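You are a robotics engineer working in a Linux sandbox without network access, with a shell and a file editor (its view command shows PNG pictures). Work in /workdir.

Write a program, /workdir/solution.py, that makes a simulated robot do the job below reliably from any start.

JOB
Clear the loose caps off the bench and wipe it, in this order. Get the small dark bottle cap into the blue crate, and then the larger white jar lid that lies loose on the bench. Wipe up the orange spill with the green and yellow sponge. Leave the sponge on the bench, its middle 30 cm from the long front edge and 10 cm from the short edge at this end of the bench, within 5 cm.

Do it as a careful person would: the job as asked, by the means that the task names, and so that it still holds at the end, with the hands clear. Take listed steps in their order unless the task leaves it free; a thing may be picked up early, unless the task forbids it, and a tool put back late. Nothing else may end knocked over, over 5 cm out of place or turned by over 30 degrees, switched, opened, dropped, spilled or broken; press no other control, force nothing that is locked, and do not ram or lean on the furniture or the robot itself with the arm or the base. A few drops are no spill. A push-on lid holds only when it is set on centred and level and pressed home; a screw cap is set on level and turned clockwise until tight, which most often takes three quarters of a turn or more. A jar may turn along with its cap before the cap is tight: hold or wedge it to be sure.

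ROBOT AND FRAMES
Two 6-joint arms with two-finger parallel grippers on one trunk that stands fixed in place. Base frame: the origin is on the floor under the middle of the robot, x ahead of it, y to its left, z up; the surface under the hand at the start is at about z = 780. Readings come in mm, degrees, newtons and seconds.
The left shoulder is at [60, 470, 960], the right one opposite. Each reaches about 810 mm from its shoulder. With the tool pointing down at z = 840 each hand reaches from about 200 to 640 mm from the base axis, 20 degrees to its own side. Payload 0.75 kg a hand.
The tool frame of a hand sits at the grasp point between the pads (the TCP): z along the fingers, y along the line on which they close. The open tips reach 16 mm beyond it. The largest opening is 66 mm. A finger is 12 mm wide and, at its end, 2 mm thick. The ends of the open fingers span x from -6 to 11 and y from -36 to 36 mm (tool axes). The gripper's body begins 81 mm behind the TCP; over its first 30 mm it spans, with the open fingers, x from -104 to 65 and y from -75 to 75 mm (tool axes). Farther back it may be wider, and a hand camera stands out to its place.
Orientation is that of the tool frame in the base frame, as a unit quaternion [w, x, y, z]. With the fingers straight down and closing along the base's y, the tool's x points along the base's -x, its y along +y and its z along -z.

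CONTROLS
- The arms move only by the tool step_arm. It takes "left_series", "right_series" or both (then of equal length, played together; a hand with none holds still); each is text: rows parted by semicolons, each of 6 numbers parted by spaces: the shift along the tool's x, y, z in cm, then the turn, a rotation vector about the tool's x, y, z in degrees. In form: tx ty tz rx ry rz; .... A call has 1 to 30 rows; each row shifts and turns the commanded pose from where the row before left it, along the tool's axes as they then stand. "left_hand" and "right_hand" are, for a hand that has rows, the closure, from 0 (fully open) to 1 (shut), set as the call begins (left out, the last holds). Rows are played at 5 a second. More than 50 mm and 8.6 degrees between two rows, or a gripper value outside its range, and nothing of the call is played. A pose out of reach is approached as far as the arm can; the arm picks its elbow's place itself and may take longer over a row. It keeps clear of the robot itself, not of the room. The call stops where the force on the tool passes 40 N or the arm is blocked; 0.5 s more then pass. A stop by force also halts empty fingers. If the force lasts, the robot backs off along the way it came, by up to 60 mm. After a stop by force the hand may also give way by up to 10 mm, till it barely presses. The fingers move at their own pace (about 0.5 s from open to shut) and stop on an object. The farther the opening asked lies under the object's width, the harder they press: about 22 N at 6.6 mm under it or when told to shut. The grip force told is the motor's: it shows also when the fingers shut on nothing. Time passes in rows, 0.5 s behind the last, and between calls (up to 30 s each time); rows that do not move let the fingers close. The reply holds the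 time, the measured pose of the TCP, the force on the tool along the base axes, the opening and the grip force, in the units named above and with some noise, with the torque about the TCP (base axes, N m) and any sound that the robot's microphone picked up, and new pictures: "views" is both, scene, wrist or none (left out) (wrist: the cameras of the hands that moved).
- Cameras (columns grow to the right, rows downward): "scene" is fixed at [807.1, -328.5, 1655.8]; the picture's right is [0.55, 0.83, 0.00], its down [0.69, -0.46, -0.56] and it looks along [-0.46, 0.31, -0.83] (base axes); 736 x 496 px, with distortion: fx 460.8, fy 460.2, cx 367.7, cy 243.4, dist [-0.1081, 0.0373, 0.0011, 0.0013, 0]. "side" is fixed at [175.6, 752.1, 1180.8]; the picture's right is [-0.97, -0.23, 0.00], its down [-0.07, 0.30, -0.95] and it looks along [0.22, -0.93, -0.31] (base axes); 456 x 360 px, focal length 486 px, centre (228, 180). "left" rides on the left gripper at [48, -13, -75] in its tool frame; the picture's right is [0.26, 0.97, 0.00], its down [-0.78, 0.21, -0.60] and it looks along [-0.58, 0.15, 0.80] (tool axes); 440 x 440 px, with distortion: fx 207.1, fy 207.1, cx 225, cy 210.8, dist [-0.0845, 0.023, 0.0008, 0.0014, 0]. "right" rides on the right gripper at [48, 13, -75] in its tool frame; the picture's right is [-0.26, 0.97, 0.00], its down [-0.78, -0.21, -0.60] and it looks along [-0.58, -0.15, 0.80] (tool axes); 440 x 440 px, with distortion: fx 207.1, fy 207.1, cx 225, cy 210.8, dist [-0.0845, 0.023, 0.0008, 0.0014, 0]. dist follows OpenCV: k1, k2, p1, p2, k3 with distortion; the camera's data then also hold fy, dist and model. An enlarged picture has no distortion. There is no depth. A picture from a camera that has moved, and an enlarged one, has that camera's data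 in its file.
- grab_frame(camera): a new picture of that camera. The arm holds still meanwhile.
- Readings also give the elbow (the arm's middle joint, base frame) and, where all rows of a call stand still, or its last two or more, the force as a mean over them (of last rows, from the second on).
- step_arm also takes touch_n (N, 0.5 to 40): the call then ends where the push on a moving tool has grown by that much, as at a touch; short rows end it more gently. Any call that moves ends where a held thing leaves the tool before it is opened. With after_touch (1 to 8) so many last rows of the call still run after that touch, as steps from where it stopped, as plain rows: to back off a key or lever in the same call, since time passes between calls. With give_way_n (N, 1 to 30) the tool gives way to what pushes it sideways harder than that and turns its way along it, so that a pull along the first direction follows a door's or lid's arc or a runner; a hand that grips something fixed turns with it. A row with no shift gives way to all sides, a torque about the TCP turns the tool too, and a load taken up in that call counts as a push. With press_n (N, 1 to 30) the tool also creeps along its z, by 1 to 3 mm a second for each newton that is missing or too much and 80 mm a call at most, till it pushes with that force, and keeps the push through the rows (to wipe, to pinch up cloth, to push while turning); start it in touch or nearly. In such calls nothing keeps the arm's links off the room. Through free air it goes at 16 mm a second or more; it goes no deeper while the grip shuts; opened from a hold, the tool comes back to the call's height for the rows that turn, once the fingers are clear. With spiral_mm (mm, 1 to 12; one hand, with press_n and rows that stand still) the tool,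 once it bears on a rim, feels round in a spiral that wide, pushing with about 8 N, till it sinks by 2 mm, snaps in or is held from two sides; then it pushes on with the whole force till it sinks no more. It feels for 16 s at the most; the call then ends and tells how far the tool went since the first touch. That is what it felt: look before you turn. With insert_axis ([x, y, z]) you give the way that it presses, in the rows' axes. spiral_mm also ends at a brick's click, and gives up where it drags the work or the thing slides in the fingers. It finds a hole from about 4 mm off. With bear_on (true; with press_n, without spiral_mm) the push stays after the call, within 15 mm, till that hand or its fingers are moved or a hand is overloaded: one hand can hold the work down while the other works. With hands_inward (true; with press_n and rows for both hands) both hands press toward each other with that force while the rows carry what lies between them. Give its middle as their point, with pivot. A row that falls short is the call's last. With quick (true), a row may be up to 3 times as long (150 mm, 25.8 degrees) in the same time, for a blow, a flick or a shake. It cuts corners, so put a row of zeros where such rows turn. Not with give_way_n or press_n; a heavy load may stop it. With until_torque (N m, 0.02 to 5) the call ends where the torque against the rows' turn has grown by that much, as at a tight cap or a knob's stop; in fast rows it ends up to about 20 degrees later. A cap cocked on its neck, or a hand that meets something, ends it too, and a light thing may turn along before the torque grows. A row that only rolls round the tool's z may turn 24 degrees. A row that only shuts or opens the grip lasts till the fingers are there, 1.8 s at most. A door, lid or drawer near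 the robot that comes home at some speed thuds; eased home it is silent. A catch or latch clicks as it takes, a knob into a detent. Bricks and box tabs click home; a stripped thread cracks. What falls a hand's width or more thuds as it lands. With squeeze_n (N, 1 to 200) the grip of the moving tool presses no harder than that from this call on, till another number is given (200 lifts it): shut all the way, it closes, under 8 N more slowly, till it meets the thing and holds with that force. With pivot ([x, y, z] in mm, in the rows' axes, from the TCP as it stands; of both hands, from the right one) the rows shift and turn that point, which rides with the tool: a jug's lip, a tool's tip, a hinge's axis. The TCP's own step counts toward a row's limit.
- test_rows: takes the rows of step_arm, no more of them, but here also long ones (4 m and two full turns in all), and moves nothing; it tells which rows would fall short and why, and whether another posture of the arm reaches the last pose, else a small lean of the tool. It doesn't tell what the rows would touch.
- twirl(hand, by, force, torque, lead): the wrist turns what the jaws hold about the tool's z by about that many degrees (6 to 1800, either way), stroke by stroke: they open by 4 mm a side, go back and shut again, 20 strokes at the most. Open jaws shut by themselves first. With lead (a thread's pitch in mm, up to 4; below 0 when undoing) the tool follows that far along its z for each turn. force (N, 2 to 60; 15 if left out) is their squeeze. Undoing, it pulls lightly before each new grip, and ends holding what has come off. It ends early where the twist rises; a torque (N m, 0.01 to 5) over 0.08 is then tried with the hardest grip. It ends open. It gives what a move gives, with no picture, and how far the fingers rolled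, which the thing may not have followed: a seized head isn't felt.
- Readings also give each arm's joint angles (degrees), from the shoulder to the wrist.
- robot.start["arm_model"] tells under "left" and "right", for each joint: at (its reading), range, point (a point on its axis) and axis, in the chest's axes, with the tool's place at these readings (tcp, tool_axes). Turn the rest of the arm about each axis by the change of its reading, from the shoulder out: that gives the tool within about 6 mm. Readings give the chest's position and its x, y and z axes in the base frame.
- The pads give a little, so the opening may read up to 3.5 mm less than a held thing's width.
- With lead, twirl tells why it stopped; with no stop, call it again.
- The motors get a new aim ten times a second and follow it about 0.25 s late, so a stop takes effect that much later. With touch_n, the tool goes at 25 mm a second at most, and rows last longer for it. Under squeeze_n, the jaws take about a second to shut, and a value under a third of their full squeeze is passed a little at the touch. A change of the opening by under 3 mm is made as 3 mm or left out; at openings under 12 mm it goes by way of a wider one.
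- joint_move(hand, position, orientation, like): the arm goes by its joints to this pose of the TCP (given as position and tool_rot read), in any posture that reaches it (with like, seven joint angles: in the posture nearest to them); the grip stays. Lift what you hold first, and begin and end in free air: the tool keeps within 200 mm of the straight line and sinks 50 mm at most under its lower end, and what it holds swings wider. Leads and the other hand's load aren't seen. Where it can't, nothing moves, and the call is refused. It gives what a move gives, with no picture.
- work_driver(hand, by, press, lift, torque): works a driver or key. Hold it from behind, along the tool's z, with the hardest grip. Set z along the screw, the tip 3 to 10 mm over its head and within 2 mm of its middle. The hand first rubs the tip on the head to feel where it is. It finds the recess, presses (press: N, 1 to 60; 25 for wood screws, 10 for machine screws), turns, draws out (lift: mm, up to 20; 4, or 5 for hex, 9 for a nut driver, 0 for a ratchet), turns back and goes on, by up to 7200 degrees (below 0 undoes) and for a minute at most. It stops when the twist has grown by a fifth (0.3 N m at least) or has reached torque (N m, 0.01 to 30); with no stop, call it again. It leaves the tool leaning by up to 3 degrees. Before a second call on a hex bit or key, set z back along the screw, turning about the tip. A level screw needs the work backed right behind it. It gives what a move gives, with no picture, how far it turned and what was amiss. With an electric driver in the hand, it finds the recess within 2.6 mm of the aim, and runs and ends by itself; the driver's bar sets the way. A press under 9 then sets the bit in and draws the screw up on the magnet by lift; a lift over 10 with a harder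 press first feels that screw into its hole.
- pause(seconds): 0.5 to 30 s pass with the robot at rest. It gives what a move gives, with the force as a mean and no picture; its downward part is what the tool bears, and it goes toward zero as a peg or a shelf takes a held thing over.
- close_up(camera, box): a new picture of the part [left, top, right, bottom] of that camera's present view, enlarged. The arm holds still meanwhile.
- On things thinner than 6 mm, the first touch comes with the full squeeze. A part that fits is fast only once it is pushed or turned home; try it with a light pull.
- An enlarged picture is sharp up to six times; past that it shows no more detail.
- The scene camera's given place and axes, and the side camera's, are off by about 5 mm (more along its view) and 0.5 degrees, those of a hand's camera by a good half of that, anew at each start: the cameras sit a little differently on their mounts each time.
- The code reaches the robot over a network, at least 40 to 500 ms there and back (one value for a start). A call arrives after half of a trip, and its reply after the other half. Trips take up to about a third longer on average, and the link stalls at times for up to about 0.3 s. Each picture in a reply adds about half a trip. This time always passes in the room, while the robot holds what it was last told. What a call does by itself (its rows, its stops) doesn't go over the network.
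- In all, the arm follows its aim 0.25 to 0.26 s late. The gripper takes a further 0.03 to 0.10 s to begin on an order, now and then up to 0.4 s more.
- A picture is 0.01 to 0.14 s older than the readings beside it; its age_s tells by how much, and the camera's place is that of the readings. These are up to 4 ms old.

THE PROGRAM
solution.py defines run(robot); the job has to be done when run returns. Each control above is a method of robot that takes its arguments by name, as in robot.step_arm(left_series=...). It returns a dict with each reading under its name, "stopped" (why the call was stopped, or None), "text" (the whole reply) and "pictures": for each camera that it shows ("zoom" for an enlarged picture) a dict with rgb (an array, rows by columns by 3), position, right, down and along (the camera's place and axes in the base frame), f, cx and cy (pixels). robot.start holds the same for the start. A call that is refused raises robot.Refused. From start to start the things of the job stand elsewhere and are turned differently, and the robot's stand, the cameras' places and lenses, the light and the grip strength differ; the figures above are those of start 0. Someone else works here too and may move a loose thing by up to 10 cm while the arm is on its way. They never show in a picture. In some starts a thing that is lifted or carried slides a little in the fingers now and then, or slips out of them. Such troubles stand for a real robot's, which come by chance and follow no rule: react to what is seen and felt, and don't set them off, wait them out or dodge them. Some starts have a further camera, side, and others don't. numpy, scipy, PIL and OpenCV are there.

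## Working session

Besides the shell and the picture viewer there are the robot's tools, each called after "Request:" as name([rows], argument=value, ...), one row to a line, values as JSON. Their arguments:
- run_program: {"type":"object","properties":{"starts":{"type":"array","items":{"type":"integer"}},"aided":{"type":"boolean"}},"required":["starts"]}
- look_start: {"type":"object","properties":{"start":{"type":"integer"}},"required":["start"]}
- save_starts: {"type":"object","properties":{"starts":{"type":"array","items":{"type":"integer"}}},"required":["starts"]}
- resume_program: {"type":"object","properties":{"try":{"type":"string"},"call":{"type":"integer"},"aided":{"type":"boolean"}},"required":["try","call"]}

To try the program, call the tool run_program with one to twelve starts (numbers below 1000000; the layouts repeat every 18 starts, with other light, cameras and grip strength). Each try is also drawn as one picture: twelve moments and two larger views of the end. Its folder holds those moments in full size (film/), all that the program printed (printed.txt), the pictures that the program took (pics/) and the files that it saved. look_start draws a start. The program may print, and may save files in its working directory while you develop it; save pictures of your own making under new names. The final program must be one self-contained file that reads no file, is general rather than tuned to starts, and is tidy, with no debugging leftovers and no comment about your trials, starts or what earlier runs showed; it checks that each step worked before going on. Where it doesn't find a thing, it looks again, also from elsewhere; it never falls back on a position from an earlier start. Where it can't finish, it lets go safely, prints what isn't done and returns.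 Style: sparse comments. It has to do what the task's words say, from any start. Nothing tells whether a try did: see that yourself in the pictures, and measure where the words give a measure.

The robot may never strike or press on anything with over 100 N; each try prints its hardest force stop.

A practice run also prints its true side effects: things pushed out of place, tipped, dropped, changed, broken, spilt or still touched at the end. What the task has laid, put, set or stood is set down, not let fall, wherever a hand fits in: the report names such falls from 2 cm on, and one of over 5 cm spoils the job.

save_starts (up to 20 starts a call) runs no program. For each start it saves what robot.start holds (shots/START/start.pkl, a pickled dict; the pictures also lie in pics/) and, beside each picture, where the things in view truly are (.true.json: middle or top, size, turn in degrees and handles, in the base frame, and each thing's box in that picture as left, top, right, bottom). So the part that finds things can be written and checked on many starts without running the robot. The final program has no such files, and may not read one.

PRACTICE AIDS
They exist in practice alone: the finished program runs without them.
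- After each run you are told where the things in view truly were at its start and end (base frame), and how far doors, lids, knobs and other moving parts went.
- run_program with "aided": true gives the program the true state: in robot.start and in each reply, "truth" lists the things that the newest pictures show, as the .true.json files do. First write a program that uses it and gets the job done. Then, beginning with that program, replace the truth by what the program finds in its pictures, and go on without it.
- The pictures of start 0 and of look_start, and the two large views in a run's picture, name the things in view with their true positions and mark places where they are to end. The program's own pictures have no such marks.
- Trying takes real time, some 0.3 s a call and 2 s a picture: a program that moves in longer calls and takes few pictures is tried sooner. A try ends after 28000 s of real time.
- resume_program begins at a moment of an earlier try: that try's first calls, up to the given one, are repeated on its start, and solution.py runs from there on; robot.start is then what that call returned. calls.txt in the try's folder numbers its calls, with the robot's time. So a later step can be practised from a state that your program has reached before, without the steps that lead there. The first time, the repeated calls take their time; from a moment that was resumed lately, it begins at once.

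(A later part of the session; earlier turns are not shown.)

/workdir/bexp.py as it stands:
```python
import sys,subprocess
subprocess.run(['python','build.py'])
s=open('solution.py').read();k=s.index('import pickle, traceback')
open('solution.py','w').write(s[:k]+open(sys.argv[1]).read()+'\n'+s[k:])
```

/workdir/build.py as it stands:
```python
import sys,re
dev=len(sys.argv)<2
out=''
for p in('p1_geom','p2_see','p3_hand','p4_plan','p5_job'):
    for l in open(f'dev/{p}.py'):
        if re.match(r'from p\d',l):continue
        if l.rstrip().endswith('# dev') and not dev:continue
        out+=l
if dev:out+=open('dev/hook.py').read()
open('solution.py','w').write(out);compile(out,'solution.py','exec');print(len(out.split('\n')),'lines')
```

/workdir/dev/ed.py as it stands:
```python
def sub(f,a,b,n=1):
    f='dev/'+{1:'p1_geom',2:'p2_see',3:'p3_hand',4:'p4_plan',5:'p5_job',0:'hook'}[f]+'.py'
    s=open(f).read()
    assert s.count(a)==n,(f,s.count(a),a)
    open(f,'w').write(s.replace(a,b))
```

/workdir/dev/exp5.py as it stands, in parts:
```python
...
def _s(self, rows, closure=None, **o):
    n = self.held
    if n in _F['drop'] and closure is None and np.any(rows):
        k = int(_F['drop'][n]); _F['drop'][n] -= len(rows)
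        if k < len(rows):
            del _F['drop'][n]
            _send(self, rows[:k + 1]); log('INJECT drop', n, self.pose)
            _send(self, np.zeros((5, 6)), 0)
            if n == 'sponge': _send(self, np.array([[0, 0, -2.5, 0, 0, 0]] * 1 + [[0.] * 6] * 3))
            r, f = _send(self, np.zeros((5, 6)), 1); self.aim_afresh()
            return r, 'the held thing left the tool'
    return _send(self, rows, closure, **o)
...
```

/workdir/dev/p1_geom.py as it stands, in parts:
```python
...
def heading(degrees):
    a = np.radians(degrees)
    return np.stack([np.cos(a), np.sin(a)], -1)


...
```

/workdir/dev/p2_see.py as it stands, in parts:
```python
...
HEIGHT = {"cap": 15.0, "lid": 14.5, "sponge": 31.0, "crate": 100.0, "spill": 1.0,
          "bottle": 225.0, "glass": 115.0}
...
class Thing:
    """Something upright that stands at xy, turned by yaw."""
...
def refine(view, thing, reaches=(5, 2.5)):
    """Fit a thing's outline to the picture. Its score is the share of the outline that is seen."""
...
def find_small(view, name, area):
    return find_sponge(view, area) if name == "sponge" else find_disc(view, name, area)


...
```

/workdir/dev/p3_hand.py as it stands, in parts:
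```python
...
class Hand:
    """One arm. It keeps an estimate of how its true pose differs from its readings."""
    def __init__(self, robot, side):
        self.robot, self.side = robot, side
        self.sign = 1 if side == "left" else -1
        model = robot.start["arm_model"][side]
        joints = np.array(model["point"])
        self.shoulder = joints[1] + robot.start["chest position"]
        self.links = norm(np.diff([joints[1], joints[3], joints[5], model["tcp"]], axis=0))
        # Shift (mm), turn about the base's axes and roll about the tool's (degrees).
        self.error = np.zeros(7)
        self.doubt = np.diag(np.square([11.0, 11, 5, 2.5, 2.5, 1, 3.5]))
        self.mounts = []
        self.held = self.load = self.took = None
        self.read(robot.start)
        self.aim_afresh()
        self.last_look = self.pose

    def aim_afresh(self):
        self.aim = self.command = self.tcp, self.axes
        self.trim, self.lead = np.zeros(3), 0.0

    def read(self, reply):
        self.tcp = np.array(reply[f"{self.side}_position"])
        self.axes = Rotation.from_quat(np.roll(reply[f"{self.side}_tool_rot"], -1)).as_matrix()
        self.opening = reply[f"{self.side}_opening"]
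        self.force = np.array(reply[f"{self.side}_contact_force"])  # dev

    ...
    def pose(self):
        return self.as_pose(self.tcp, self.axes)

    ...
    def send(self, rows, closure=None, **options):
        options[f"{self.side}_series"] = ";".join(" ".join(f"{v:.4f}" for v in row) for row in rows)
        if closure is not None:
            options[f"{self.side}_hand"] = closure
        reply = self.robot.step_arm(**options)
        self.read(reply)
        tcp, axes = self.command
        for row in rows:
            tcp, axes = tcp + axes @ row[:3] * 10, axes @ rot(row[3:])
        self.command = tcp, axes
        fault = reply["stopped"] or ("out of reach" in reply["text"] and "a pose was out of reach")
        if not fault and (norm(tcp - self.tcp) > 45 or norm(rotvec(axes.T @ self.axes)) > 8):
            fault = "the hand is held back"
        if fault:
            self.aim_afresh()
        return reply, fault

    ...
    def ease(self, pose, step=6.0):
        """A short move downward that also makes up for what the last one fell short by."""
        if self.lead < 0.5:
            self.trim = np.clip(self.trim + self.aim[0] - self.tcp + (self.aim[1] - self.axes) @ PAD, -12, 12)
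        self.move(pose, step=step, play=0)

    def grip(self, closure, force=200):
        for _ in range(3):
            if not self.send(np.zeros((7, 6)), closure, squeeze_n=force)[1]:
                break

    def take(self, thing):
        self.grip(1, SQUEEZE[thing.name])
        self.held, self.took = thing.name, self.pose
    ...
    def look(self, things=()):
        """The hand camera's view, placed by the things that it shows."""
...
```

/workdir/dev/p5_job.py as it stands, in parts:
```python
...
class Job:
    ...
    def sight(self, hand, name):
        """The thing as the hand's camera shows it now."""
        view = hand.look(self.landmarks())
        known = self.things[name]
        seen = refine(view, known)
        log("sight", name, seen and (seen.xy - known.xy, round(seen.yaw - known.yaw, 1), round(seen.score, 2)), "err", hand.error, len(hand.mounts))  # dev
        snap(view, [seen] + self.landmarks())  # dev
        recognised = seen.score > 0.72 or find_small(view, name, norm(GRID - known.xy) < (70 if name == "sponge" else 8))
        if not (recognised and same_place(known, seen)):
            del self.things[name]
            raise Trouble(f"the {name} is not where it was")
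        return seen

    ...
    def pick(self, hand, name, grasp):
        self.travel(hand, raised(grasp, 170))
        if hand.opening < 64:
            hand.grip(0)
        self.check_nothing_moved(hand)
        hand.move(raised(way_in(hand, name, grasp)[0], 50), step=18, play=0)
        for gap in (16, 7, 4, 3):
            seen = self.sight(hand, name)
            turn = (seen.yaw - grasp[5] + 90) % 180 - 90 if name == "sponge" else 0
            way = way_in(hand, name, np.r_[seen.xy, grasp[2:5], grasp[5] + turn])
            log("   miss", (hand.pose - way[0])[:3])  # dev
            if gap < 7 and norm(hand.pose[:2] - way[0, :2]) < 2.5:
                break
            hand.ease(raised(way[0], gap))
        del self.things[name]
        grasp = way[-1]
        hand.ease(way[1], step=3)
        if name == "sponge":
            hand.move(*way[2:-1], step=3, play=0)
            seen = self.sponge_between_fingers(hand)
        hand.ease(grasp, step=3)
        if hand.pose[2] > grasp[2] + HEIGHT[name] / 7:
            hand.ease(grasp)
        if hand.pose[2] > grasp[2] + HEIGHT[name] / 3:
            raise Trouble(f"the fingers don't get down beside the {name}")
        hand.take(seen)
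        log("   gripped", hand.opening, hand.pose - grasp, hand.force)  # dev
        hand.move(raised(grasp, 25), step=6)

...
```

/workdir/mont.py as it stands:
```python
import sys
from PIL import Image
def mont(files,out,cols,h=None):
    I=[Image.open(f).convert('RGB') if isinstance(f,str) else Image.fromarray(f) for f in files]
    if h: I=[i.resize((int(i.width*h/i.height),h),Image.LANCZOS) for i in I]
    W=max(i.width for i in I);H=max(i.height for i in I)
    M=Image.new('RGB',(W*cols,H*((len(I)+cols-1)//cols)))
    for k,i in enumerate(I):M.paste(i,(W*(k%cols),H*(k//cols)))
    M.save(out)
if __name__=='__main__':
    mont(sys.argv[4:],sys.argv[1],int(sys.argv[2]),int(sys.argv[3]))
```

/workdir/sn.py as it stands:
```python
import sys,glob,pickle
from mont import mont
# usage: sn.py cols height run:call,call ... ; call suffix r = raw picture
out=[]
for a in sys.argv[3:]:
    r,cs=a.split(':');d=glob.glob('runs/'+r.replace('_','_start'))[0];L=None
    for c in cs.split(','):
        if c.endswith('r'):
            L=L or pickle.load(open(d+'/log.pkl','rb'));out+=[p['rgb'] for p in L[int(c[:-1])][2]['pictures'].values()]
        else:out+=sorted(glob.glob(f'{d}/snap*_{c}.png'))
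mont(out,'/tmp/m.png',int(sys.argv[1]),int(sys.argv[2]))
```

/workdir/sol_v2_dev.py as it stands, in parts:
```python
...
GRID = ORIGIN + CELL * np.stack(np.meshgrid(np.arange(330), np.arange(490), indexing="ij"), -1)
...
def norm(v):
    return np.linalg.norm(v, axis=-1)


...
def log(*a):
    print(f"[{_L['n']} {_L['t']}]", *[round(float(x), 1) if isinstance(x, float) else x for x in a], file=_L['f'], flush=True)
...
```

Request:
run_program(starts=[36,40,41], aided=true)

```text
start 36: the program ran to its end; ended at 493 s after 240 calls; force stops 0; side effects: none; picture: runs/015_start36/film.png
truly, at the start (base frame, mm): lid middle [350.0, -20.0, 788.0], turned -90.0 degrees; sample crate middle [421.0, -221.0, 830.0], turned -99.0 degrees; lid middle [490.0, -20.0, 787.0], turned -90.0 degrees; sponge middle [370.0, 190.0, 796.0]; lab bench middle [727.0, -1615.0, 390.0], turned -90.0 degrees; sample bag middle [505.0, -167.0, 845.0], turned -9.0 degrees; sample bag middle [509.0, -182.0, 848.0], turned -9.0 degrees; sample bag middle [498.0, -216.0, 845.0], turned -9.0 degrees; sample bag middle [512.0, -205.0, 841.0], turned -9.0 degrees; sample bag middle [500.0, -240.0, 837.0], turned -9.0 degrees; sample bag middle [504.0, -253.0, 842.0], turned -9.0 degrees; sample bag middle [489.0, -274.0, 836.0], turned -9.0 degrees; drinking glass middle [639.0, 71.0, 838.0], turned -90.0 degrees
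truly, at the end (base frame, mm): lid middle [363.0, -265.0, 792.0], turned -119.0 degrees; sample crate middle [421.0, -221.0, 830.0], turned -99.0 degrees; lid middle [353.0, -170.0, 791.0], turned 77.0 degrees; sponge middle [547.0, 165.0, 796.0]; lab bench middle [727.0, -1615.0, 390.0], turned -90.0 degrees; sample bag middle [338.0, -492.0, 783.0], turned 2.0 degrees; sample bag middle [382.0, -538.0, 790.0], turned -6.0 degrees; sample bag middle [411.0, -495.0, 783.0], turned 2.0 degrees; sample bag middle [489.0, -274.0, 836.0], turned -9.0 degrees; sample bag middle [504.0, -253.0, 842.0], turned -9.0 degrees; sample bag middle [500.0, -240.0, 837.0], turned -9.0 degrees; sample bag middle [498.0, -216.0, 845.0], turned -9.0 degrees; sample bag middle [512.0, -205.0, 841.0], turned -9.0 degrees; sample bag middle [509.0, -182.0, 848.0], turned -9.0 degrees; test order form middle [524.0, -460.0, 780.0], its own corners [[494.0, -564.0, 780.0], [612.0, -523.0, 780.0], [554.0, -356.0, 780.0], [436.0, -397.0, 780.0]], 100% lying open; sample bag middle [505.0, -167.0, 845.0], turned -9.0 degrees
Trouble: something has been moved
Trouble: the held thing left the tool
Trouble: something has been moved
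Trouble: the held thing left the tool
Trouble: something has been moved
Trouble: the held thing left the tool
Trouble: the sponge is not in the fingers
Trouble: the sponge is not in the fingers
Trouble: the sponge is not in the fingers
Trouble: stopped in row 4 (left hand): the held thing left the tool; the commanded pose is now the measured one
Done.

start 40: the program ran to its end; ended at 199 s after 94 calls; force stops 0; side effects: sponge was laid on the spill, not wiped over it; picture: runs/015_start40/film.png
truly, at the start (base frame, mm): lid middle [350.0, -70.0, 788.0], turned -90.0 degrees; sample crate middle [392.0, -259.0, 830.0], turned 75.0 degrees; lid middle [490.0, -70.0, 787.0], turned -90.0 degrees; sponge middle [421.0, 154.0, 796.0]; lab bench middle [727.0, -1665.0, 390.0], turned -90.0 degrees; sample bag middle [313.0, -219.0, 842.0], turned 165.0 degrees; sample bag middle [330.0, -200.0, 836.0], turned 165.0 degrees; sample bag middle [315.0, -256.0, 845.0], turned 165.0 degrees; sample bag middle [315.0, -232.0, 837.0], turned 165.0 degrees; sample bag middle [300.0, -266.0, 841.0], turned 165.0 degrees; sample bag middle [300.0, -289.0, 848.0], turned 165.0 degrees; sample bag middle [302.0, -304.0, 845.0], turned 165.0 degrees
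truly, at the end (base frame, mm): lid middle [409.0, -117.0, 788.0], turned -165.0 degrees; sample crate middle [392.0, -259.0, 830.0], turned 75.0 degrees; lid middle [490.0, -70.0, 787.0], turned -90.0 degrees; sponge middle [421.0, 154.0, 796.0]; lab bench middle [727.0, -1665.0, 390.0], turned -90.0 degrees; sample bag middle [302.0, -304.0, 845.0], turned 165.0 degrees; sample bag middle [300.0, -289.0, 848.0], turned 165.0 degrees; sample bag middle [300.0, -266.0, 841.0], turned 165.0 degrees; sample bag middle [315.0, -256.0, 845.0], turned 165.0 degrees; sample bag middle [315.0, -232.0, 837.0], turned 165.0 degrees; sample bag middle [313.0, -219.0, 842.0], turned 165.0 degrees; sample bag middle [330.0, -200.0, 836.0], turned 165.0 degrees; sample bag middle [338.0, -542.0, 783.0], turned 2.0 degrees; sample bag middle [411.0, -545.0, 783.0], turned 2.0 degrees; sample bag middle [382.0, -588.0, 790.0], turned -6.0 degrees; test order form middle [524.0, -510.0, 780.0], its own corners [[494.0, -614.0, 780.0], [612.0, -573.0, 780.0], [554.0, -406.0, 780.0], [436.0, -447.0, 780.0]], 100% lying open
Trouble: something has been moved
Trouble: the held thing left the tool
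Trouble: the cap is not where it was
Trouble: the cap is not where it was
Trouble: the cap is not where it was
Trouble: the cap is not where it was
Trouble: the cap is not where it was
Trouble: the cap is not where it was
Not done: put the cap into the crate; put the lid into the crate; wipe up the spill; leave the sponge in its place

start 41: the program ran to its end; ended at 357 s after 182 calls; force stops 0; side effects: sponge was laid on the spill, not wiped over it; picture: runs/015_start41/film.png
truly, at the start (base frame, mm): lid middle [350.0, -20.0, 788.0], turned -90.0 degrees; sample crate middle [421.0, -221.0, 830.0], turned -99.0 degrees; lid middle [490.0, -20.0, 787.0], turned -90.0 degrees; sponge middle [304.0, 104.0, 796.0]; lab bench middle [727.0, -1615.0, 390.0], turned -90.0 degrees; sample bag middle [505.0, -167.0, 845.0], turned -9.0 degrees; sample bag middle [509.0, -182.0, 848.0], turned -9.0 degrees; sample bag middle [498.0, -216.0, 845.0], turned -9.0 degrees; sample bag middle [512.0, -205.0, 841.0], turned -9.0 degrees; sample bag middle [500.0, -240.0, 837.0], turned -9.0 degrees; sample bag middle [504.0, -253.0, 842.0], turned -9.0 degrees; sample bag middle [489.0, -274.0, 836.0], turned -9.0 degrees; drinking glass middle [639.0, 71.0, 838.0], turned -90.0 degrees; drink bottle middle [647.0, -116.0, 892.0], turned -161.0 degrees
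truly, at the end (base frame, mm): lid middle [384.0, -224.0, 792.0], turned -28.0 degrees; sample crate middle [421.0, -221.0, 830.0], turned -99.0 degrees; lid middle [455.0, -4.0, 787.0], turned 152.0 degrees; sponge middle [304.0, 104.0, 796.0]; lab bench middle [727.0, -1615.0, 390.0], turned -90.0 degrees; sample bag middle [338.0, -492.0, 783.0], turned 2.0 degrees; sample bag middle [382.0, -538.0, 790.0], turned -6.0 degrees; sample bag middle [411.0, -495.0, 783.0], turned 2.0 degrees; sample bag middle [489.0, -274.0, 836.0], turned -9.0 degrees; sample bag middle [504.0, -253.0, 842.0], turned -9.0 degrees; sample bag middle [500.0, -240.0, 837.0], turned -9.0 degrees; sample bag middle [498.0, -216.0, 845.0], turned -9.0 degrees; test order form middle [524.0, -460.0, 780.0], its own corners [[493.0, -564.0, 780.0], [612.0, -523.0, 780.0], [554.0, -357.0, 780.0], [436.0, -397.0, 780.0]], 100% lying open; sample bag middle [512.0, -205.0, 841.0], turned -9.0 degrees; sample bag middle [509.0, -182.0, 848.0], turned -9.0 degrees; sample bag middle [505.0, -167.0, 845.0], turned -9.0 degrees
Trouble: something has been moved
Trouble: the held thing left the tool
Trouble: something has been moved
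Trouble: the held thing left the tool
Trouble: the fingers don't get down beside the lid
Trouble: the fingers don't get down beside the lid
Trouble: the fingers don't get down beside the lid
Trouble: the fingers don't get down beside the lid
Trouble: the fingers don't get down beside the lid
Trouble: the fingers don't get down beside the lid
Not done: put the lid into the crate; wipe up the spill; leave the sponge in its place
```

```bash
cd /workdir && python build.py && echo 40 && grep -vE "moved|travel" runs/015_start40/out.txt | sed -n '/INJECT drop/,+20p' | cut -c1-170; echo 41; sed -n '/INJECT drop lid/,$p' runs/015_start41/out.txt | grep -v travel | head -30 | cut -c1-170; echo 36;  sed -n '/INJECT drop sponge/,$p' runs/015_start36/out.txt | grep -E "INJECT|TROUBLE|between|grasp|gripped|survey|strokes" | cut -c1-150
```

```text
1335 lines
40
[22 52.9] INJECT drop cap [ 379.6 -107.7  928.4   -4.8    0.4  -51. ]
[23 54.8]    TEXT ['heard: thud']
[23 54.8]       true lid38.0 [ 409. -117.  788.] 180
[24 58.6] TROUBLE the held thing left the tool
[28 63.5] survey cap [(array([ 411.8, -112.9]), -37, 0.46), (array([ 412. , -112.4]), 0, 0.86)] was None
[28 63.5] grasp cap right [ 412.  -112.4  788.   -19.7    3.5 -100. ] 20.9
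[33 77.1] sight cap (array([ 0.4, -0.3]), 1.1, 0.52) err [ 4.4 -0.7  1.2 -0.7  1.2 -0.1  1.5] 7
[33 77.1]    miss [ 4.2  3.8 69.4]
[35 80.8] sight cap (array([ 0.7, -0.5]), 38.5, 0.5) err [ 5.6 -1.1  0.3 -1.   1.4 -0.1  1.5] 7
[35 80.8] TROUBLE the cap is not where it was
[39 87.0] survey cap [(array([ 412.3, -112.3]), 0, 0.57)] was None
[39 87.0] grasp cap right [ 412.3 -112.3  788.   -19.7    3.5 -100. ] 21.2
[44 98.4] sight cap (array([-0.8, -0.3]), -0.6, 0.48) err [ 3.9 -0.5  1.9 -0.5  1.  -0.1  1.6] 8
[44 98.4] TROUBLE the cap is not where it was
[48 103.5] survey cap [(array([ 411.5, -112.1]), 34, 0.37), (array([ 412.5, -112.1]), -31, 0.55)] was None
[48 103.5] grasp cap right [ 412.5 -112.1  788.   -19.7    3.5 -100. ] 21.3
[53 114.8] sight cap (array([-1.1, -0.4]), 35.8, 0.46) err [ 3.8 -0.6  2.1 -0.5  0.9 -0.1  1.5] 9
[53 114.8]    miss [-0.4  1.4 54.9]
[55 118.6] sight cap (array([-1.8, -0.8]), 10.1, 0.44) err [ 4.7 -0.9  1.4 -0.7  1.2 -0.1  1.4] 10
[55 118.6] TROUBLE the cap is not where it was
[59 124.8] survey cap [(array([ 411.9, -112.3]), 3, 0.41), (array([ 412. , -112.5]), -33, 0.59)] was None
41
[78 179.1] INJECT drop lid [446.1 -16.6 880.6   0.1 -13.9  -9.9]
[79 181.2]    TEXT ['heard: thud']
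[79 181.2]       true lid56.0 [455.  -4. 787.] 180
[80 185.7] TROUBLE the held thing left the tool
[82 188.3]       moved right 2 [447.6 -14.8 921.5   2.9 -16.1  -9.8] off [ 1.4  1.3 22.2  1.7 -1.3] lead 2.6 F [ 1.3  1.  -8.2] 0.0
[85 191.7] survey lid [(array([454.7, -10.2]), 0, 0.89)] was None
[85 191.7] grasp lid right [454.7 -10.2 788.   -3.5 -19.7 -10. ] 32.1
[86 194.8]       moved right 7 [454.7 -10.5 985.4   4.9 -25.9 -10.4] off [ 0.  -0.2 27.4  1.9 -1.3] lead 0.0 F [0.8 0.9 5.5] 65.8
[89 201.0]       moved right 8 [456.8  -8.4 873.7  -1.1 -21.8 -10.1] off [ 2.1  1.9 24.2  1.4 -1.4] lead 0.0 F [-11.  -16.    1.5] 65.8
[90 201.9] sight lid (array([ 0., -0.]), -0.0, 1.0) err [-2.3  2.7 -0.7 -2.5 -5.1 -0.3  2.4] 15
[90 201.9]    miss [ 0.8  4.1 72.7]
[91 204.2]       moved right 7 [456.   -5.  830.8  -1.4 -21.2  -9.9] off [ 1.3  5.3 15.3  2.1 -1.5] lead 0.0 F [4.2 5.8 6.3] 65.8
[92 205.1] sight lid (array([-0., -0.]), -0.3, 1.0) err [-2.   2.7 -0.1 -2.4 -4.8 -0.3  2.4] 16
[92 205.1]    miss [ 1.6  5.1 31.6]
[93 206.5]       moved right 3 [453.4 -11.7 812.6  -2.  -20.4  -9.8] off [-1.3 -1.5  6.1  1.5 -0.7] lead 0.0 F [3.2 4.7 2.5] 65.8
[94 207.4] sight lid (array([ 0., -0.]), -0.0, 1.0) err [-1.9  2.8  0.1 -2.2 -4.3 -0.3  2.2] 17
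[94 207.4]    miss [-1.4 -1.4 13.2]
[95 209.5]       moved right 6 [457.2 -11.2 807.4  -1.9 -20.7 -10.3] off [ 2.5 -0.9 13.6  1.6 -1. ] lead 0.0 F [-2.9 -4.4  4. ] 65.8
[96 210.8]       moved right 3 [456.1  -9.5 802.7  -1.8 -20.8 -10.5] off [ 1.4  0.8 14.7  1.7 -1.1] lead 0.0 F [1.1 1.6 6. ] 65.8
[97 211.7]       moved right 1 [454.5  -9.9 800.3  -1.9 -20.7 -10.5] off [-0.2  0.4 12.3  1.6 -1. ] lead 0.0 F [6.7 8.  4.4] 65.8
[97 211.7] TROUBLE the fingers don't get down beside the lid
[99 217.0]       moved right 16 [451.7 -12.4 902.1  -0.3 -22.2 -10.4] off [-3.  -2.1 13.9  2.  -1.6] lead 2.6 F [18.5 22.6 -0.1] 65.8
[101 217.9] survey lid [(array([454.9, -10.4]), 0, 0.85)] was None
[101 217.9] grasp lid right [454.9 -10.4 788.   -2.8 -15.8 -10. ] 29.1
[102 221.2]       moved right 8 [447.4 -14.2 971.    6.1 -23.  -10.2] off [-7.4 -3.8 13.   1.9 -1.7] lead 1.3 F [ 8.5 11.5  3.1] 65.8
[105 227.1]       moved right 8 [450.1 -12.9 859.1  -1.  -17.1 -10.3] off [-4.8 -2.5  9.6  1.3 -1. ] lead 0.0 F [-18.2 -22.8  -0.6] 65.8
[106 228.0] sight lid (array([-0.,  0.]), 0.0, 1.0) err [-0.8  2.7 -1.4 -2.8 -4.2 -0.4  2.1] 20
[106 228.0]    miss [-3.8 -4.4 59.7]
[107 230.5]       moved right 8 [457.1  -8.5 828.8  -1.  -17.2 -10.2] off [ 2.2  1.8 13.3  1.8 -1.5] lead 0.0 F [-3.9 -5.4  4.9] 65.8
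[108 231.4] sight lid (array([0., 0.]), 5.3, 0.98) err [-1.4  2.1 -1.2 -2.6 -4.3 -0.3  2. ] 21
36
[103 229.5] INJECT drop sponge [424.4  14.6 822.   -1.2  -0.5  60.3]
[106 236.6] TROUBLE the held thing left the tool
[111 244.1] survey sponge [(array([425.7,   5.7]), 66, 0.79), (array([424.4,   6.3]), 66, 0.7)] was None
[111 244.1] grasp sponge [425.7   5.7 794.  -18.2   8.3  65.6] 60.4
[125 266.0]    between [-3.9 -0.8] 3.2 [0.43, 0.41, 0.61, 0.8, 0.54, 0.38, 0.36]
[128 272.7]    gripped 27.8 [ 1.6 -1.3  8.  -1.3 -0.8 -0.3] [-1.1  0.8  6.7]
[129 275.4] TROUBLE the sponge is not in the fingers
[134 282.6] survey sponge [(array([466.8,  27.5]), 40, 0.71), (array([465.4,  28.5]), 40, 0.88)] was None
[134 282.6] grasp sponge [465.4  28.5 794.   -6.9  -5.7  39.5] 32.9
[146 304.3]    between [-1.7  0.2] 3.6 [0.48, 0.48, 0.59, 0.91, 0.79, 0.5, 0.48]
[149 310.8]    gripped 28.5 [ 0.7 -2.1  8.  -2.1 -1.5  0.1] [-14.5  16.6   4.4]
[150 312.8] strokes 28.5 (8, array([410.4,  16.5, 802. ,  -0.1,   0.1,  45. ]), array([365.5,  61.4, 802. ,  -0.1,   0.1,  45. ]))
[151 315.1] TROUBLE the sponge is not in the fingers
[156 322.1] survey sponge [(array([388.8,  69.7]), 132, 0.57), (array([383.3,  71.7]), 131, 0.79)] was None
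[156 322.1] grasp sponge [383.3  71.7 794.    0.    0.  -48.8] 69.7
[168 345.4]    between [-2.6 -3. ] 3.6 [0.5, 0.48, 0.48, 0.48, 0.79, 0.73, 0.46]
[171 352.0]    gripped 22.2 [-1.2 -1.7  8.9 -1.7 -1.6  0. ] [ 6.6 -8.3  7.6]
[172 353.8] TROUBLE the sponge is not in the fingers
[177 361.0] survey sponge [(array([341.5,  21.5]), 44, 0.79), (array([337.5,  23.2]), 44, 0.98)] was None
[177 361.0] grasp sponge [337.5  23.2 794.    0.    0.   43.9] 39.2
[189 383.9]    between [-4.6 -0.8] 4.0 [0.43, 0.5, 0.55, 0.86, 0.71, 0.43, 0.48]
[192 390.5]    gripped 27.8 [ 1.4 -1.   8.7 -1.5 -1.1 -0.1] [-9.7 15.6  4.5]
[193 392.2] strokes 28.6 (8, array([410.4,  16.5, 802.7,  -0.2,   0.2,  45. ]), array([365.5,  61.4, 802.7,  -0.2,   0.2,  45. ]))
[194 394.2] TROUBLE stopped in row 4 (left hand): the held thing left the tool; the commanded pose is now the measured one
[199 401.5] survey sponge [(array([363.4,   8.5]), 45, 0.84), (array([359.2,   9.7]), 45, 0.89)] was None
[199 401.5] grasp sponge [359.2   9.7 794.    0.    0.   44.7] 29.2
[211 420.5]    between [-2. -1.] 3.6 [0.43, 0.39, 0.54, 0.75, 0.64, 0.43, 0.43]
[213 426.3]    gripped 33.7 [ 1.6 -1.5 -0.3 -0.6 -0.3 -0.1] [-9.3 13.3  2.9]
[214 428.0] strokes 28.6 (8, array([410.4,  16.5, 793.7,  -0.1,   0.1,  45. ]), array([365.5,  61.4, 793.7,  -0.1,   0.1,  45. ]))
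[237 486.0] survey sponge [(array([547.4, 168.1]), 178, 0.71), (array([551.8, 166.2]), 178, 0.88)] was None
```

```bash
cd /workdir && grep -rhoE "[^']*out of reach[^']*" runs/00*/out.txt runs/00*/printed.txt 2>/dev/null | sort | uniq | head -5 | cut -c1-400; grep -rhoE "stopped in[^']*" runs/*/out.txt runs/*/printed.txt | sed 's/[0-9]\+/N/g' | sort | uniq -c | cut -c1-300;  python sn.py 3 440 015_40:33,35,44,55,27r 015_41:92
```

```text
      2 stopped in row N (left hand): the force on the tool changed by as much as was asked; the commanded pose now lies on the row
      1 stopped in row N (left hand): the force on the tool passed its limit at N N (the readings are from after the stop); the commanded pose is now the measured one
      6 stopped in row N (left hand): the held thing left the tool; the commanded pose is now the measured one
      4 stopped in row N (right hand): the force on the tool passed its limit at N N (the readings are from after the stop); the commanded pose is now the measured one
```

View /tmp/m.png

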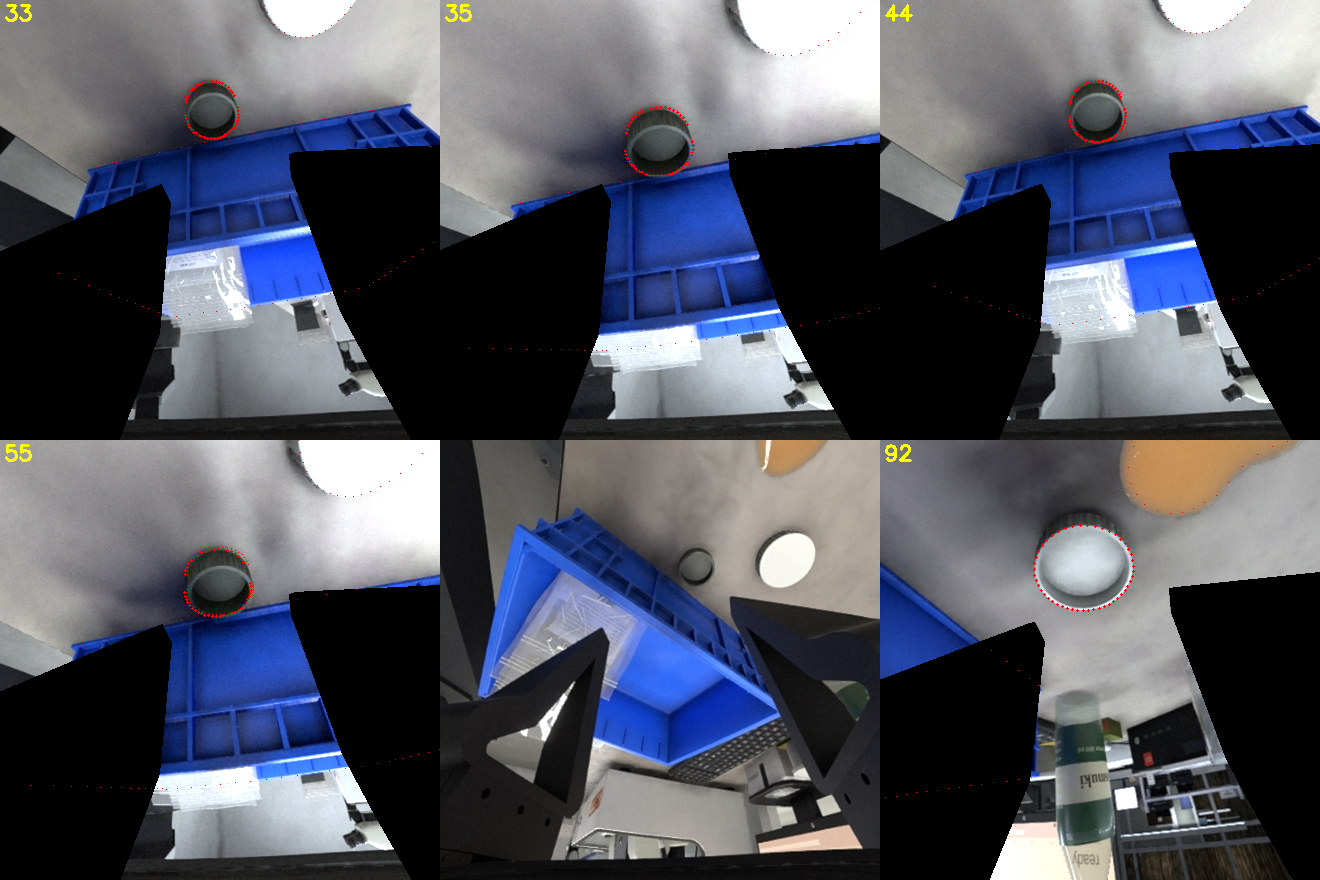

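```bash
cd /workdir && python - <<'E'
import pickle,glob,re
seen=set()
for f in glob.glob('runs/00[2-5]*/*.pkl'):
    try:L=pickle.load(open(f,'rb'))
    except Exception:continue
    for l in re.findall(r"[^\\']*reach[^\\']*",str([c[2].get('text') if isinstance(c,tuple) and len(c)>2 and isinstance(c[2],dict) else '' for c in L])):
        k=re.sub(r'[\d.]+','N',l)
        if k not in seen:seen.add(k);print(l[:300])
E
cat > dev/t_sight.py <<'E'
import sys,pickle,glob,re,builtins;sys.path[:0]=['dev','.']
builtins.log=lambda *a:None
import p1_geom
from p3_hand import *
old=p1_geom.cue
def new(im,n):
    r,g,b=np.moveaxis(im,-1,0)
    return 3*np.minimum(g-r,g-b+0.05)-g if n=='cap' else old(im,n)
class R:
    def step_arm(s,**k):return s.r
for d in sorted(glob.glob('runs/01[135]*')):
    L=pickle.load(open(d+'/log.pkl','rb'));r=R();r.start=L[0][2];res={0:[],1:[]}
    for l in [l for l in open(d+'/out.txt') if 'sight cap' in l][:4]:
        i=int(l[1:].split()[0]);r.r=L[i][2]
        T=[t for t in r.r['truth'] if t['name']=='lid' and t['size'][0]<45]
        if not T:continue
        for k,c in enumerate((old,new)):
            p1_geom.cue=c;h=Hand(r,list(r.r['pictures'])[0]);cap=Thing('cap',T[0]['centre'][:2])
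            h.error=np.array(re.search(r'err \[(.*)\]',l)[1].split(),float);h.doubt=np.diag([100,100,4,1,1,.2,1.])
            v=h.look([cap]);f=[refine(v,Thing('cap',cap.xy+55*heading(a))).score for a in range(0,360,60)]
            res[k].append((refine(v,cap).score,max(f)))
    print(d[5:],*[f'{min(x[0] for x in res[k]):.2f}/{max(x[1] for x in res[k]):.2f}' for k in res])
E
python dev/t_sight.py
```

```text
011_start27 0.79/0.23 0.79/0.25
011_start28 0.81/0.17 0.79/0.17
011_start32 0.92/0.12 0.92/0.19
011_start33 0.83/0.17 0.79/0.15
013_start34 0.58/0.12 0.56/0.29
013_start35 0.33/0.23 0.23/0.25
013_start39 0.94/0.12 0.96/0.17
013_start40 0.81/0.08 0.85/0.17
013_start44 0.92/0.25 0.90/0.17
013_start47 0.90/0.19 0.85/0.17
015_start36 0.83/0.12 0.83/0.17
015_start40 0.71/0.25 0.25/0.17
015_start41 0.90/0.17 0.90/0.21
```

```bash
cd /workdir && cat > solution.py <<'E'
def run(robot):
    def go(row, n):
        r = robot.step_arm(left_series=';'.join([row] * n))
        print(r['left_position'], r['stopped'], [l for l in r['text'].split('\n') if not l.startswith(('t:', 'left', 'right', 'chest'))])
    go('0 4 0 0 0 0', 8); go('-4 0 0 0 0 0', 9); go('4 0 0 0 0 0', 9)
E
```

```text
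(no output)
```

Request:
run_program(starts=[0], aided=true)

```text
start 0: the program ran to its end; ended at 8 s after 3 calls; force stops 0; side effects: sponge was laid on the spill, not wiped over it; picture: runs/016_start0/film.png
truly, at the start (base frame, mm): lid middle [350.0, -20.0, 788.0], turned -90.0 degrees; sample crate middle [421.0, -221.0, 830.0], turned -99.0 degrees; lid middle [490.0, -20.0, 787.0], turned -90.0 degrees; sponge middle [370.0, 190.0, 796.0]; lab bench middle [727.0, -1615.0, 390.0], turned -90.0 degrees; sample bag middle [505.0, -167.0, 845.0], turned -9.0 degrees; sample bag middle [509.0, -182.0, 848.0], turned -9.0 degrees; sample bag middle [498.0, -216.0, 845.0], turned -9.0 degrees; sample bag middle [512.0, -205.0, 841.0], turned -9.0 degrees; sample bag middle [500.0, -240.0, 837.0], turned -9.0 degrees; sample bag middle [504.0, -253.0, 842.0], turned -9.0 degrees; sample bag middle [489.0, -274.0, 836.0], turned -9.0 degrees; drinking glass middle [639.0, 71.0, 838.0], turned -90.0 degrees
truly, at the end (base frame, mm): lid middle [350.0, -20.0, 788.0], turned -90.0 degrees; sample crate middle [421.0, -221.0, 830.0], turned -99.0 degrees; lid middle [490.0, -20.0, 787.0], turned -90.0 degrees; sponge middle [370.0, 190.0, 796.0]; lab bench middle [727.0, -1615.0, 390.0], turned -90.0 degrees; sample bag middle [505.0, -167.0, 845.0], turned -9.0 degrees; sample bag middle [509.0, -182.0, 848.0], turned -9.0 degrees; sample bag middle [498.0, -216.0, 845.0], turned -9.0 degrees; sample bag middle [512.0, -205.0, 841.0], turned -9.0 degrees; sample bag middle [500.0, -240.0, 837.0], turned -9.0 degrees; sample bag middle [504.0, -253.0, 842.0], turned -9.0 degrees; sample bag middle [489.0, -274.0, 836.0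], turned -9.0 degrees
[319.5, 480.2, 1064.8] None []
[580.4, 483.5, 1065.7] None []
[224.7, 481.0, 1067.1] None []
```

```bash
cd /workdir && python build.py
```

```text
1335 lines
```

```bash
cd /workdir && cat > /tmp/e.py <<'E'
import sys;sys.path.insert(0,'dev')
from ed import sub
sub(3,'''        self.read(robot.start)
        self.aim_afresh()
        self.last_look = self.pose

    def aim_afresh(self):
        self.aim = self.command = self.tcp, self.axes
        self.trim, self.lead = np.zeros(3), 0.0
''','''        self.read(robot.start)
        self.aim = self.command = self.tcp, self.axes
        self.trim, self.lead = np.zeros(3), 0.0
        self.last_look = self.pose
''')
sub(3,'''        self.command = tcp, axes
        fault = reply["stopped"] or ("out of reach" in reply["text"] and "a pose was out of reach")
''','''        fault = reply["stopped"] or ("out of reach" in reply["text"] and "a pose was out of reach")
        self.command = (self.tcp, self.axes) if fault else (tcp, axes)
''')
sub(3,'''            self.aim_afresh()
''','''            self.aim, self.trim, self.lead = (self.tcp, self.axes), np.zeros(3), 0.0
''')
sub(5,'''        recognised = seen.score > 0.72 or find_small(view, name, norm(GRID - known.xy) < (70 if name == "sponge" else 8))
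''','''        there = norm(GRID - known.xy) < (70 if name == "sponge" else 8)
        recognised = seen.score > (0.38 if name == "cap" else 0.72) or find_small(view, name, there)
''')
sub(5,'''        hand.ease(grasp, step=3)
        if hand.pose[2] > grasp[2] + HEIGHT[name] / 7:
            hand.ease(grasp)
        if hand.pose[2] > grasp[2] + HEIGHT[name] / 3:
''','''        for _ in range(3):
            hand.ease(grasp, step=3)
            if hand.pose[2] < grasp[2] + 2.5:
                break
        if hand.pose[2] > grasp[2] + 5:
''')
s=open('dev/exp5.py').read().replace("self.aim_afresh()","self.aim, self.trim, self.lead = (self.tcp, self.axes), np.zeros(3), 0.0");open('dev/exp5.py','w').write(s)
E
python /tmp/e.py && python bexp.py dev/exp5.py; grep -rl "out of reach" runs/*/*.txt runs/*/*.pkl | head -3
```

```text
1334 lines
runs/003_start1/log.pkl
runs/003_start11/log.pkl
runs/003_start15/log.pkl
```

Request:
run_program(starts=[40,41,48,49], aided=true)

```text
start 40: the program ran to its end; ended at 355 s after 151 calls; force stops 0; side effects: none; picture: runs/017_start40/film.png
truly, at the start (base frame, mm): lid middle [350.0, -70.0, 788.0], turned -90.0 degrees; sample crate middle [392.0, -259.0, 830.0], turned 75.0 degrees; lid middle [490.0, -70.0, 787.0], turned -90.0 degrees; sponge middle [421.0, 154.0, 796.0]; lab bench middle [727.0, -1665.0, 390.0], turned -90.0 degrees; sample bag middle [313.0, -219.0, 842.0], turned 165.0 degrees; sample bag middle [330.0, -200.0, 836.0], turned 165.0 degrees; sample bag middle [315.0, -256.0, 845.0], turned 165.0 degrees; sample bag middle [315.0, -232.0, 837.0], turned 165.0 degrees; sample bag middle [300.0, -266.0, 841.0], turned 165.0 degrees; sample bag middle [300.0, -289.0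, 848.0], turned 165.0 degrees; sample bag middle [302.0, -304.0, 845.0], turned 165.0 degrees
truly, at the end (base frame, mm): lid middle [424.0, -253.0, 792.0], turned 71.0 degrees; sample crate middle [390.0, -261.0, 830.0], turned 75.0 degrees; lid middle [484.0, -283.0, 791.0], turned -58.0 degrees; sponge middle [545.0, 121.0, 796.0]; lab bench middle [727.0, -1665.0, 390.0], turned -90.0 degrees; sample bag middle [301.0, -305.0, 844.0], turned 165.0 degrees; sample bag middle [299.0, -290.0, 847.0], turned 165.0 degrees; sample bag middle [299.0, -266.0, 841.0], turned 165.0 degrees; sample bag middle [314.0, -257.0, 844.0], turned 165.0 degrees; sample bag middle [314.0, -232.0, 837.0], turned 165.0 degrees; sample bag middle [312.0, -219.0, 842.0], turned 165.0 degrees; sample bag middle [338.0, -542.0, 783.0], turned 2.0 degrees; sample bag middle [331.0, -193.0, 831.0], turned 165.0 degrees; sample bag middle [411.0, -545.0, 783.0], turned 2.0 degrees; sample bag middle [382.0, -588.0, 790.0], turned -6.0 degrees; test order form middle [524.0, -510.0, 780.0], its own corners [[494.0, -614.0, 780.0], [612.0, -573.0, 780.0], [554.0, -406.0, 780.0], [436.0, -447.0, 780.0]], 100% lying open
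Trouble: something has been moved
Trouble: the held thing left the tool
Trouble: something has been moved
Trouble: the held thing left the tool
Trouble: something has been moved
Trouble: the held thing left the tool
Done.

start 41: the program ran to its end; ended at 405 s after 180 calls; force stops 0; side effects: none; picture: runs/017_start41/film.png
truly, at the start (base frame, mm): lid middle [350.0, -20.0, 788.0], turned -90.0 degrees; sample crate middle [421.0, -221.0, 830.0], turned -99.0 degrees; lid middle [490.0, -20.0, 787.0], turned -90.0 degrees; sponge middle [304.0, 104.0, 796.0]; lab bench middle [727.0, -1615.0, 390.0], turned -90.0 degrees; sample bag middle [505.0, -167.0, 845.0], turned -9.0 degrees; sample bag middle [509.0, -182.0, 848.0], turned -9.0 degrees; sample bag middle [498.0, -216.0, 845.0], turned -9.0 degrees; sample bag middle [512.0, -205.0, 841.0], turned -9.0 degrees; sample bag middle [500.0, -240.0, 837.0], turned -9.0 degrees; sample bag middle [504.0, -253.0, 842.0], turned -9.0 degrees; sample bag middle [489.0, -274.0, 836.0], turned -9.0 degrees; drinking glass middle [639.0, 71.0, 838.0], turned -90.0 degrees; drink bottle middle [647.0, -116.0, 892.0], turned -161.0 degrees
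truly, at the end (base frame, mm): lid middle [364.0, -281.0, 792.0], turned -88.0 degrees; sample crate middle [421.0, -221.0, 830.0], turned -99.0 degrees; lid middle [399.0, -199.0, 791.0], turned -45.0 degrees; sponge middle [553.0, 168.0, 796.0]; lab bench middle [727.0, -1615.0, 390.0], turned -90.0 degrees; sample bag middle [338.0, -492.0, 783.0], turned 2.0 degrees; sample bag middle [382.0, -538.0, 790.0], turned -6.0 degrees; sample bag middle [411.0, -495.0, 783.0], turned 2.0 degrees; sample bag middle [489.0, -274.0, 836.0], turned -9.0 degrees; sample bag middle [504.0, -253.0, 842.0], turned -9.0 degrees; sample bag middle [500.0, -240.0, 837.0], turned -9.0 degrees; sample bag middle [498.0, -216.0, 845.0], turned -9.0 degrees; test order form middle [524.0, -460.0, 780.0], its own corners [[493.0, -564.0, 780.0], [612.0, -523.0, 780.0], [554.0, -357.0, 780.0], [436.0, -397.0, 780.0]], 100% lying open; sample bag middle [512.0, -205.0, 841.0], turned -9.0 degrees; sample bag middle [509.0, -182.0, 848.0], turned -9.0 degrees; sample bag middle [505.0, -167.0, 845.0], turned -9.0 degrees
Trouble: something has been moved
Trouble: the held thing left the tool
Trouble: something has been moved
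Trouble: the held thing left the tool
Trouble: something has been moved
Trouble: the held thing left the tool
Done.

start 48: the program ran to its end; ended at 545 s after 210 calls; force stops 0; side effects: none; picture: runs/017_start48/film.png
truly, at the start (base frame, mm): lid middle [350.0, 30.0, 788.0], turned -90.0 degrees; sample crate middle [372.0, -132.0, 830.0], turned 90.0 degrees; lid middle [490.0, 30.0, 787.0], turned -90.0 degrees; sponge middle [425.0, 282.0, 796.0]; lab bench middle [727.0, -1565.0, 390.0], turned -90.0 degrees; sample bag middle [285.0, -113.0, 842.0], turned 180.0 degrees; sample bag middle [297.0, -90.0, 836.0], turned 180.0 degrees; sample bag middle [297.0, -148.0, 845.0], turned 180.0 degrees; sample bag middle [291.0, -125.0, 837.0], turned 180.0 degrees; sample bag middle [285.0, -162.0, 841.0], turned 180.0 degrees; sample bag middle [291.0, -184.0, 848.0], turned 180.0 degrees; sample bag middle [297.0, -198.0, 845.0], turned 180.0 degrees; drinking glass middle [639.0, 121.0, 838.0], turned -90.0 degrees; drink bottle middle [644.0, -19.0, 892.0], turned 123.0 degrees
truly, at the end (base frame, mm): lid middle [401.0, -117.0, 792.0], turned 130.0 degrees; sample crate middle [372.0, -132.0, 830.0], turned 90.0 degrees; lid middle [460.0, -136.0, 791.0], turned -134.0 degrees; sponge middle [548.0, 217.0, 796.0]; lab bench middle [727.0, -1565.0, 390.0], turned -90.0 degrees; sample bag middle [338.0, -442.0, 783.0], turned 2.0 degrees; sample bag middle [297.0, -198.0, 845.0], turned 180.0 degrees; sample bag middle [382.0, -488.0, 790.0], turned -6.0 degrees; sample bag middle [291.0, -184.0, 848.0], turned 180.0 degrees; sample bag middle [411.0, -445.0, 783.0], turned 2.0 degrees; sample bag middle [285.0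, -162.0, 841.0], turned 180.0 degrees; sample bag middle [297.0, -148.0, 845.0], turned 180.0 degrees; sample bag middle [291.0, -125.0, 837.0], turned 180.0 degrees; sample bag middle [285.0, -113.0, 842.0], turned 180.0 degrees; test order form middle [524.0, -410.0, 780.0], its own corners [[493.0, -514.0, 780.0], [612.0, -473.0, 780.0], [554.0, -307.0, 780.0], [436.0, -347.0, 780.0]], 100% lying open; sample bag middle [297.0, -90.0, 836.0], turned 180.0 degrees
Trouble: something has been moved
Trouble: the held thing left the tool
Trouble: something has been moved
Trouble: the held thing left the tool
Trouble: something has been moved
Trouble: the held thing left the tool
Done.

start 49: the program ran to its end; ended at 506 s after 246 calls; force stops 0; side effects: none; picture: runs/017_start49/film.png
truly, at the start (base frame, mm): lid middle [400.0, 30.0, 788.0], turned -90.0 degrees; sample crate middle [439.0, -158.0, 830.0], turned 99.0 degrees; lid middle [540.0, 30.0, 787.0], turned -90.0 degrees; sponge middle [508.0, 248.0, 796.0]; lab bench middle [777.0, -1565.0, 390.0], turned -90.0 degrees; sample bag middle [350.0, -153.0, 842.0], turned -171.0 degrees; sample bag middle [358.0, -129.0, 836.0], turned -171.0 degrees; sample bag middle [358.0, -164.0, 837.0], turned -171.0 degrees; sample bag middle [367.0, -186.0, 845.0], turned -171.0 degrees; sample bag middle [358.0, -201.0, 841.0], turned -171.0 degrees; sample bag middle [367.0, -223.0, 848.0], turned -171.0 degrees; sample bag middle [375.0, -235.0, 845.0], turned -171.0 degrees; drink bottle middle [669.0, 24.0, 892.0], turned -71.0 degrees; drinking glass middle [689.0, 121.0, 838.0], turned -90.0 degrees
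truly, at the end (base frame, mm): lid middle [458.0, -141.0, 792.0], turned 79.0 degrees; sample crate middle [439.0, -158.0, 830.0], turned 99.0 degrees; lid middle [524.0, -145.0, 791.0], turned -70.0 degrees; sponge middle [591.0, 219.0, 796.0]; lab bench middle [777.0, -1565.0, 390.0], turned -90.0 degrees; sample bag middle [375.0, -235.0, 845.0], turned -171.0 degrees; sample bag middle [367.0, -223.0, 848.0], turned -171.0 degrees; sample bag middle [358.0, -201.0, 841.0], turned -171.0 degrees; sample bag middle [388.0, -442.0, 783.0], turned 2.0 degrees; sample bag middle [367.0, -186.0, 845.0], turned -171.0 degrees; sample bag middle [358.0, -164.0, 837.0], turned -171.0 degrees; sample bag middle [432.0, -488.0, 790.0], turned -6.0 degrees; sample bag middle [350.0, -153.0, 842.0], turned -171.0 degrees; sample bag middle [461.0, -445.0, 783.0], turned 2.0 degrees; sample bag middle [358.0, -129.0, 836.0], turned -171.0 degrees; test order form middle [574.0, -410.0, 780.0], its own corners [[543.0, -514.0, 780.0], [662.0, -473.0, 780.0], [604.0, -307.0, 780.0], [486.0, -347.0, 780.0]], 100% lying open
Trouble: something has been moved
Trouble: the held thing left the tool
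Trouble: something has been moved
Trouble: the held thing left the tool
Trouble: something has been moved
Trouble: the sponge is not where it was
Trouble: the sponge is not where it was
Trouble: the held thing left the tool
Trouble: the sponge is not in the fingers
Done.
```

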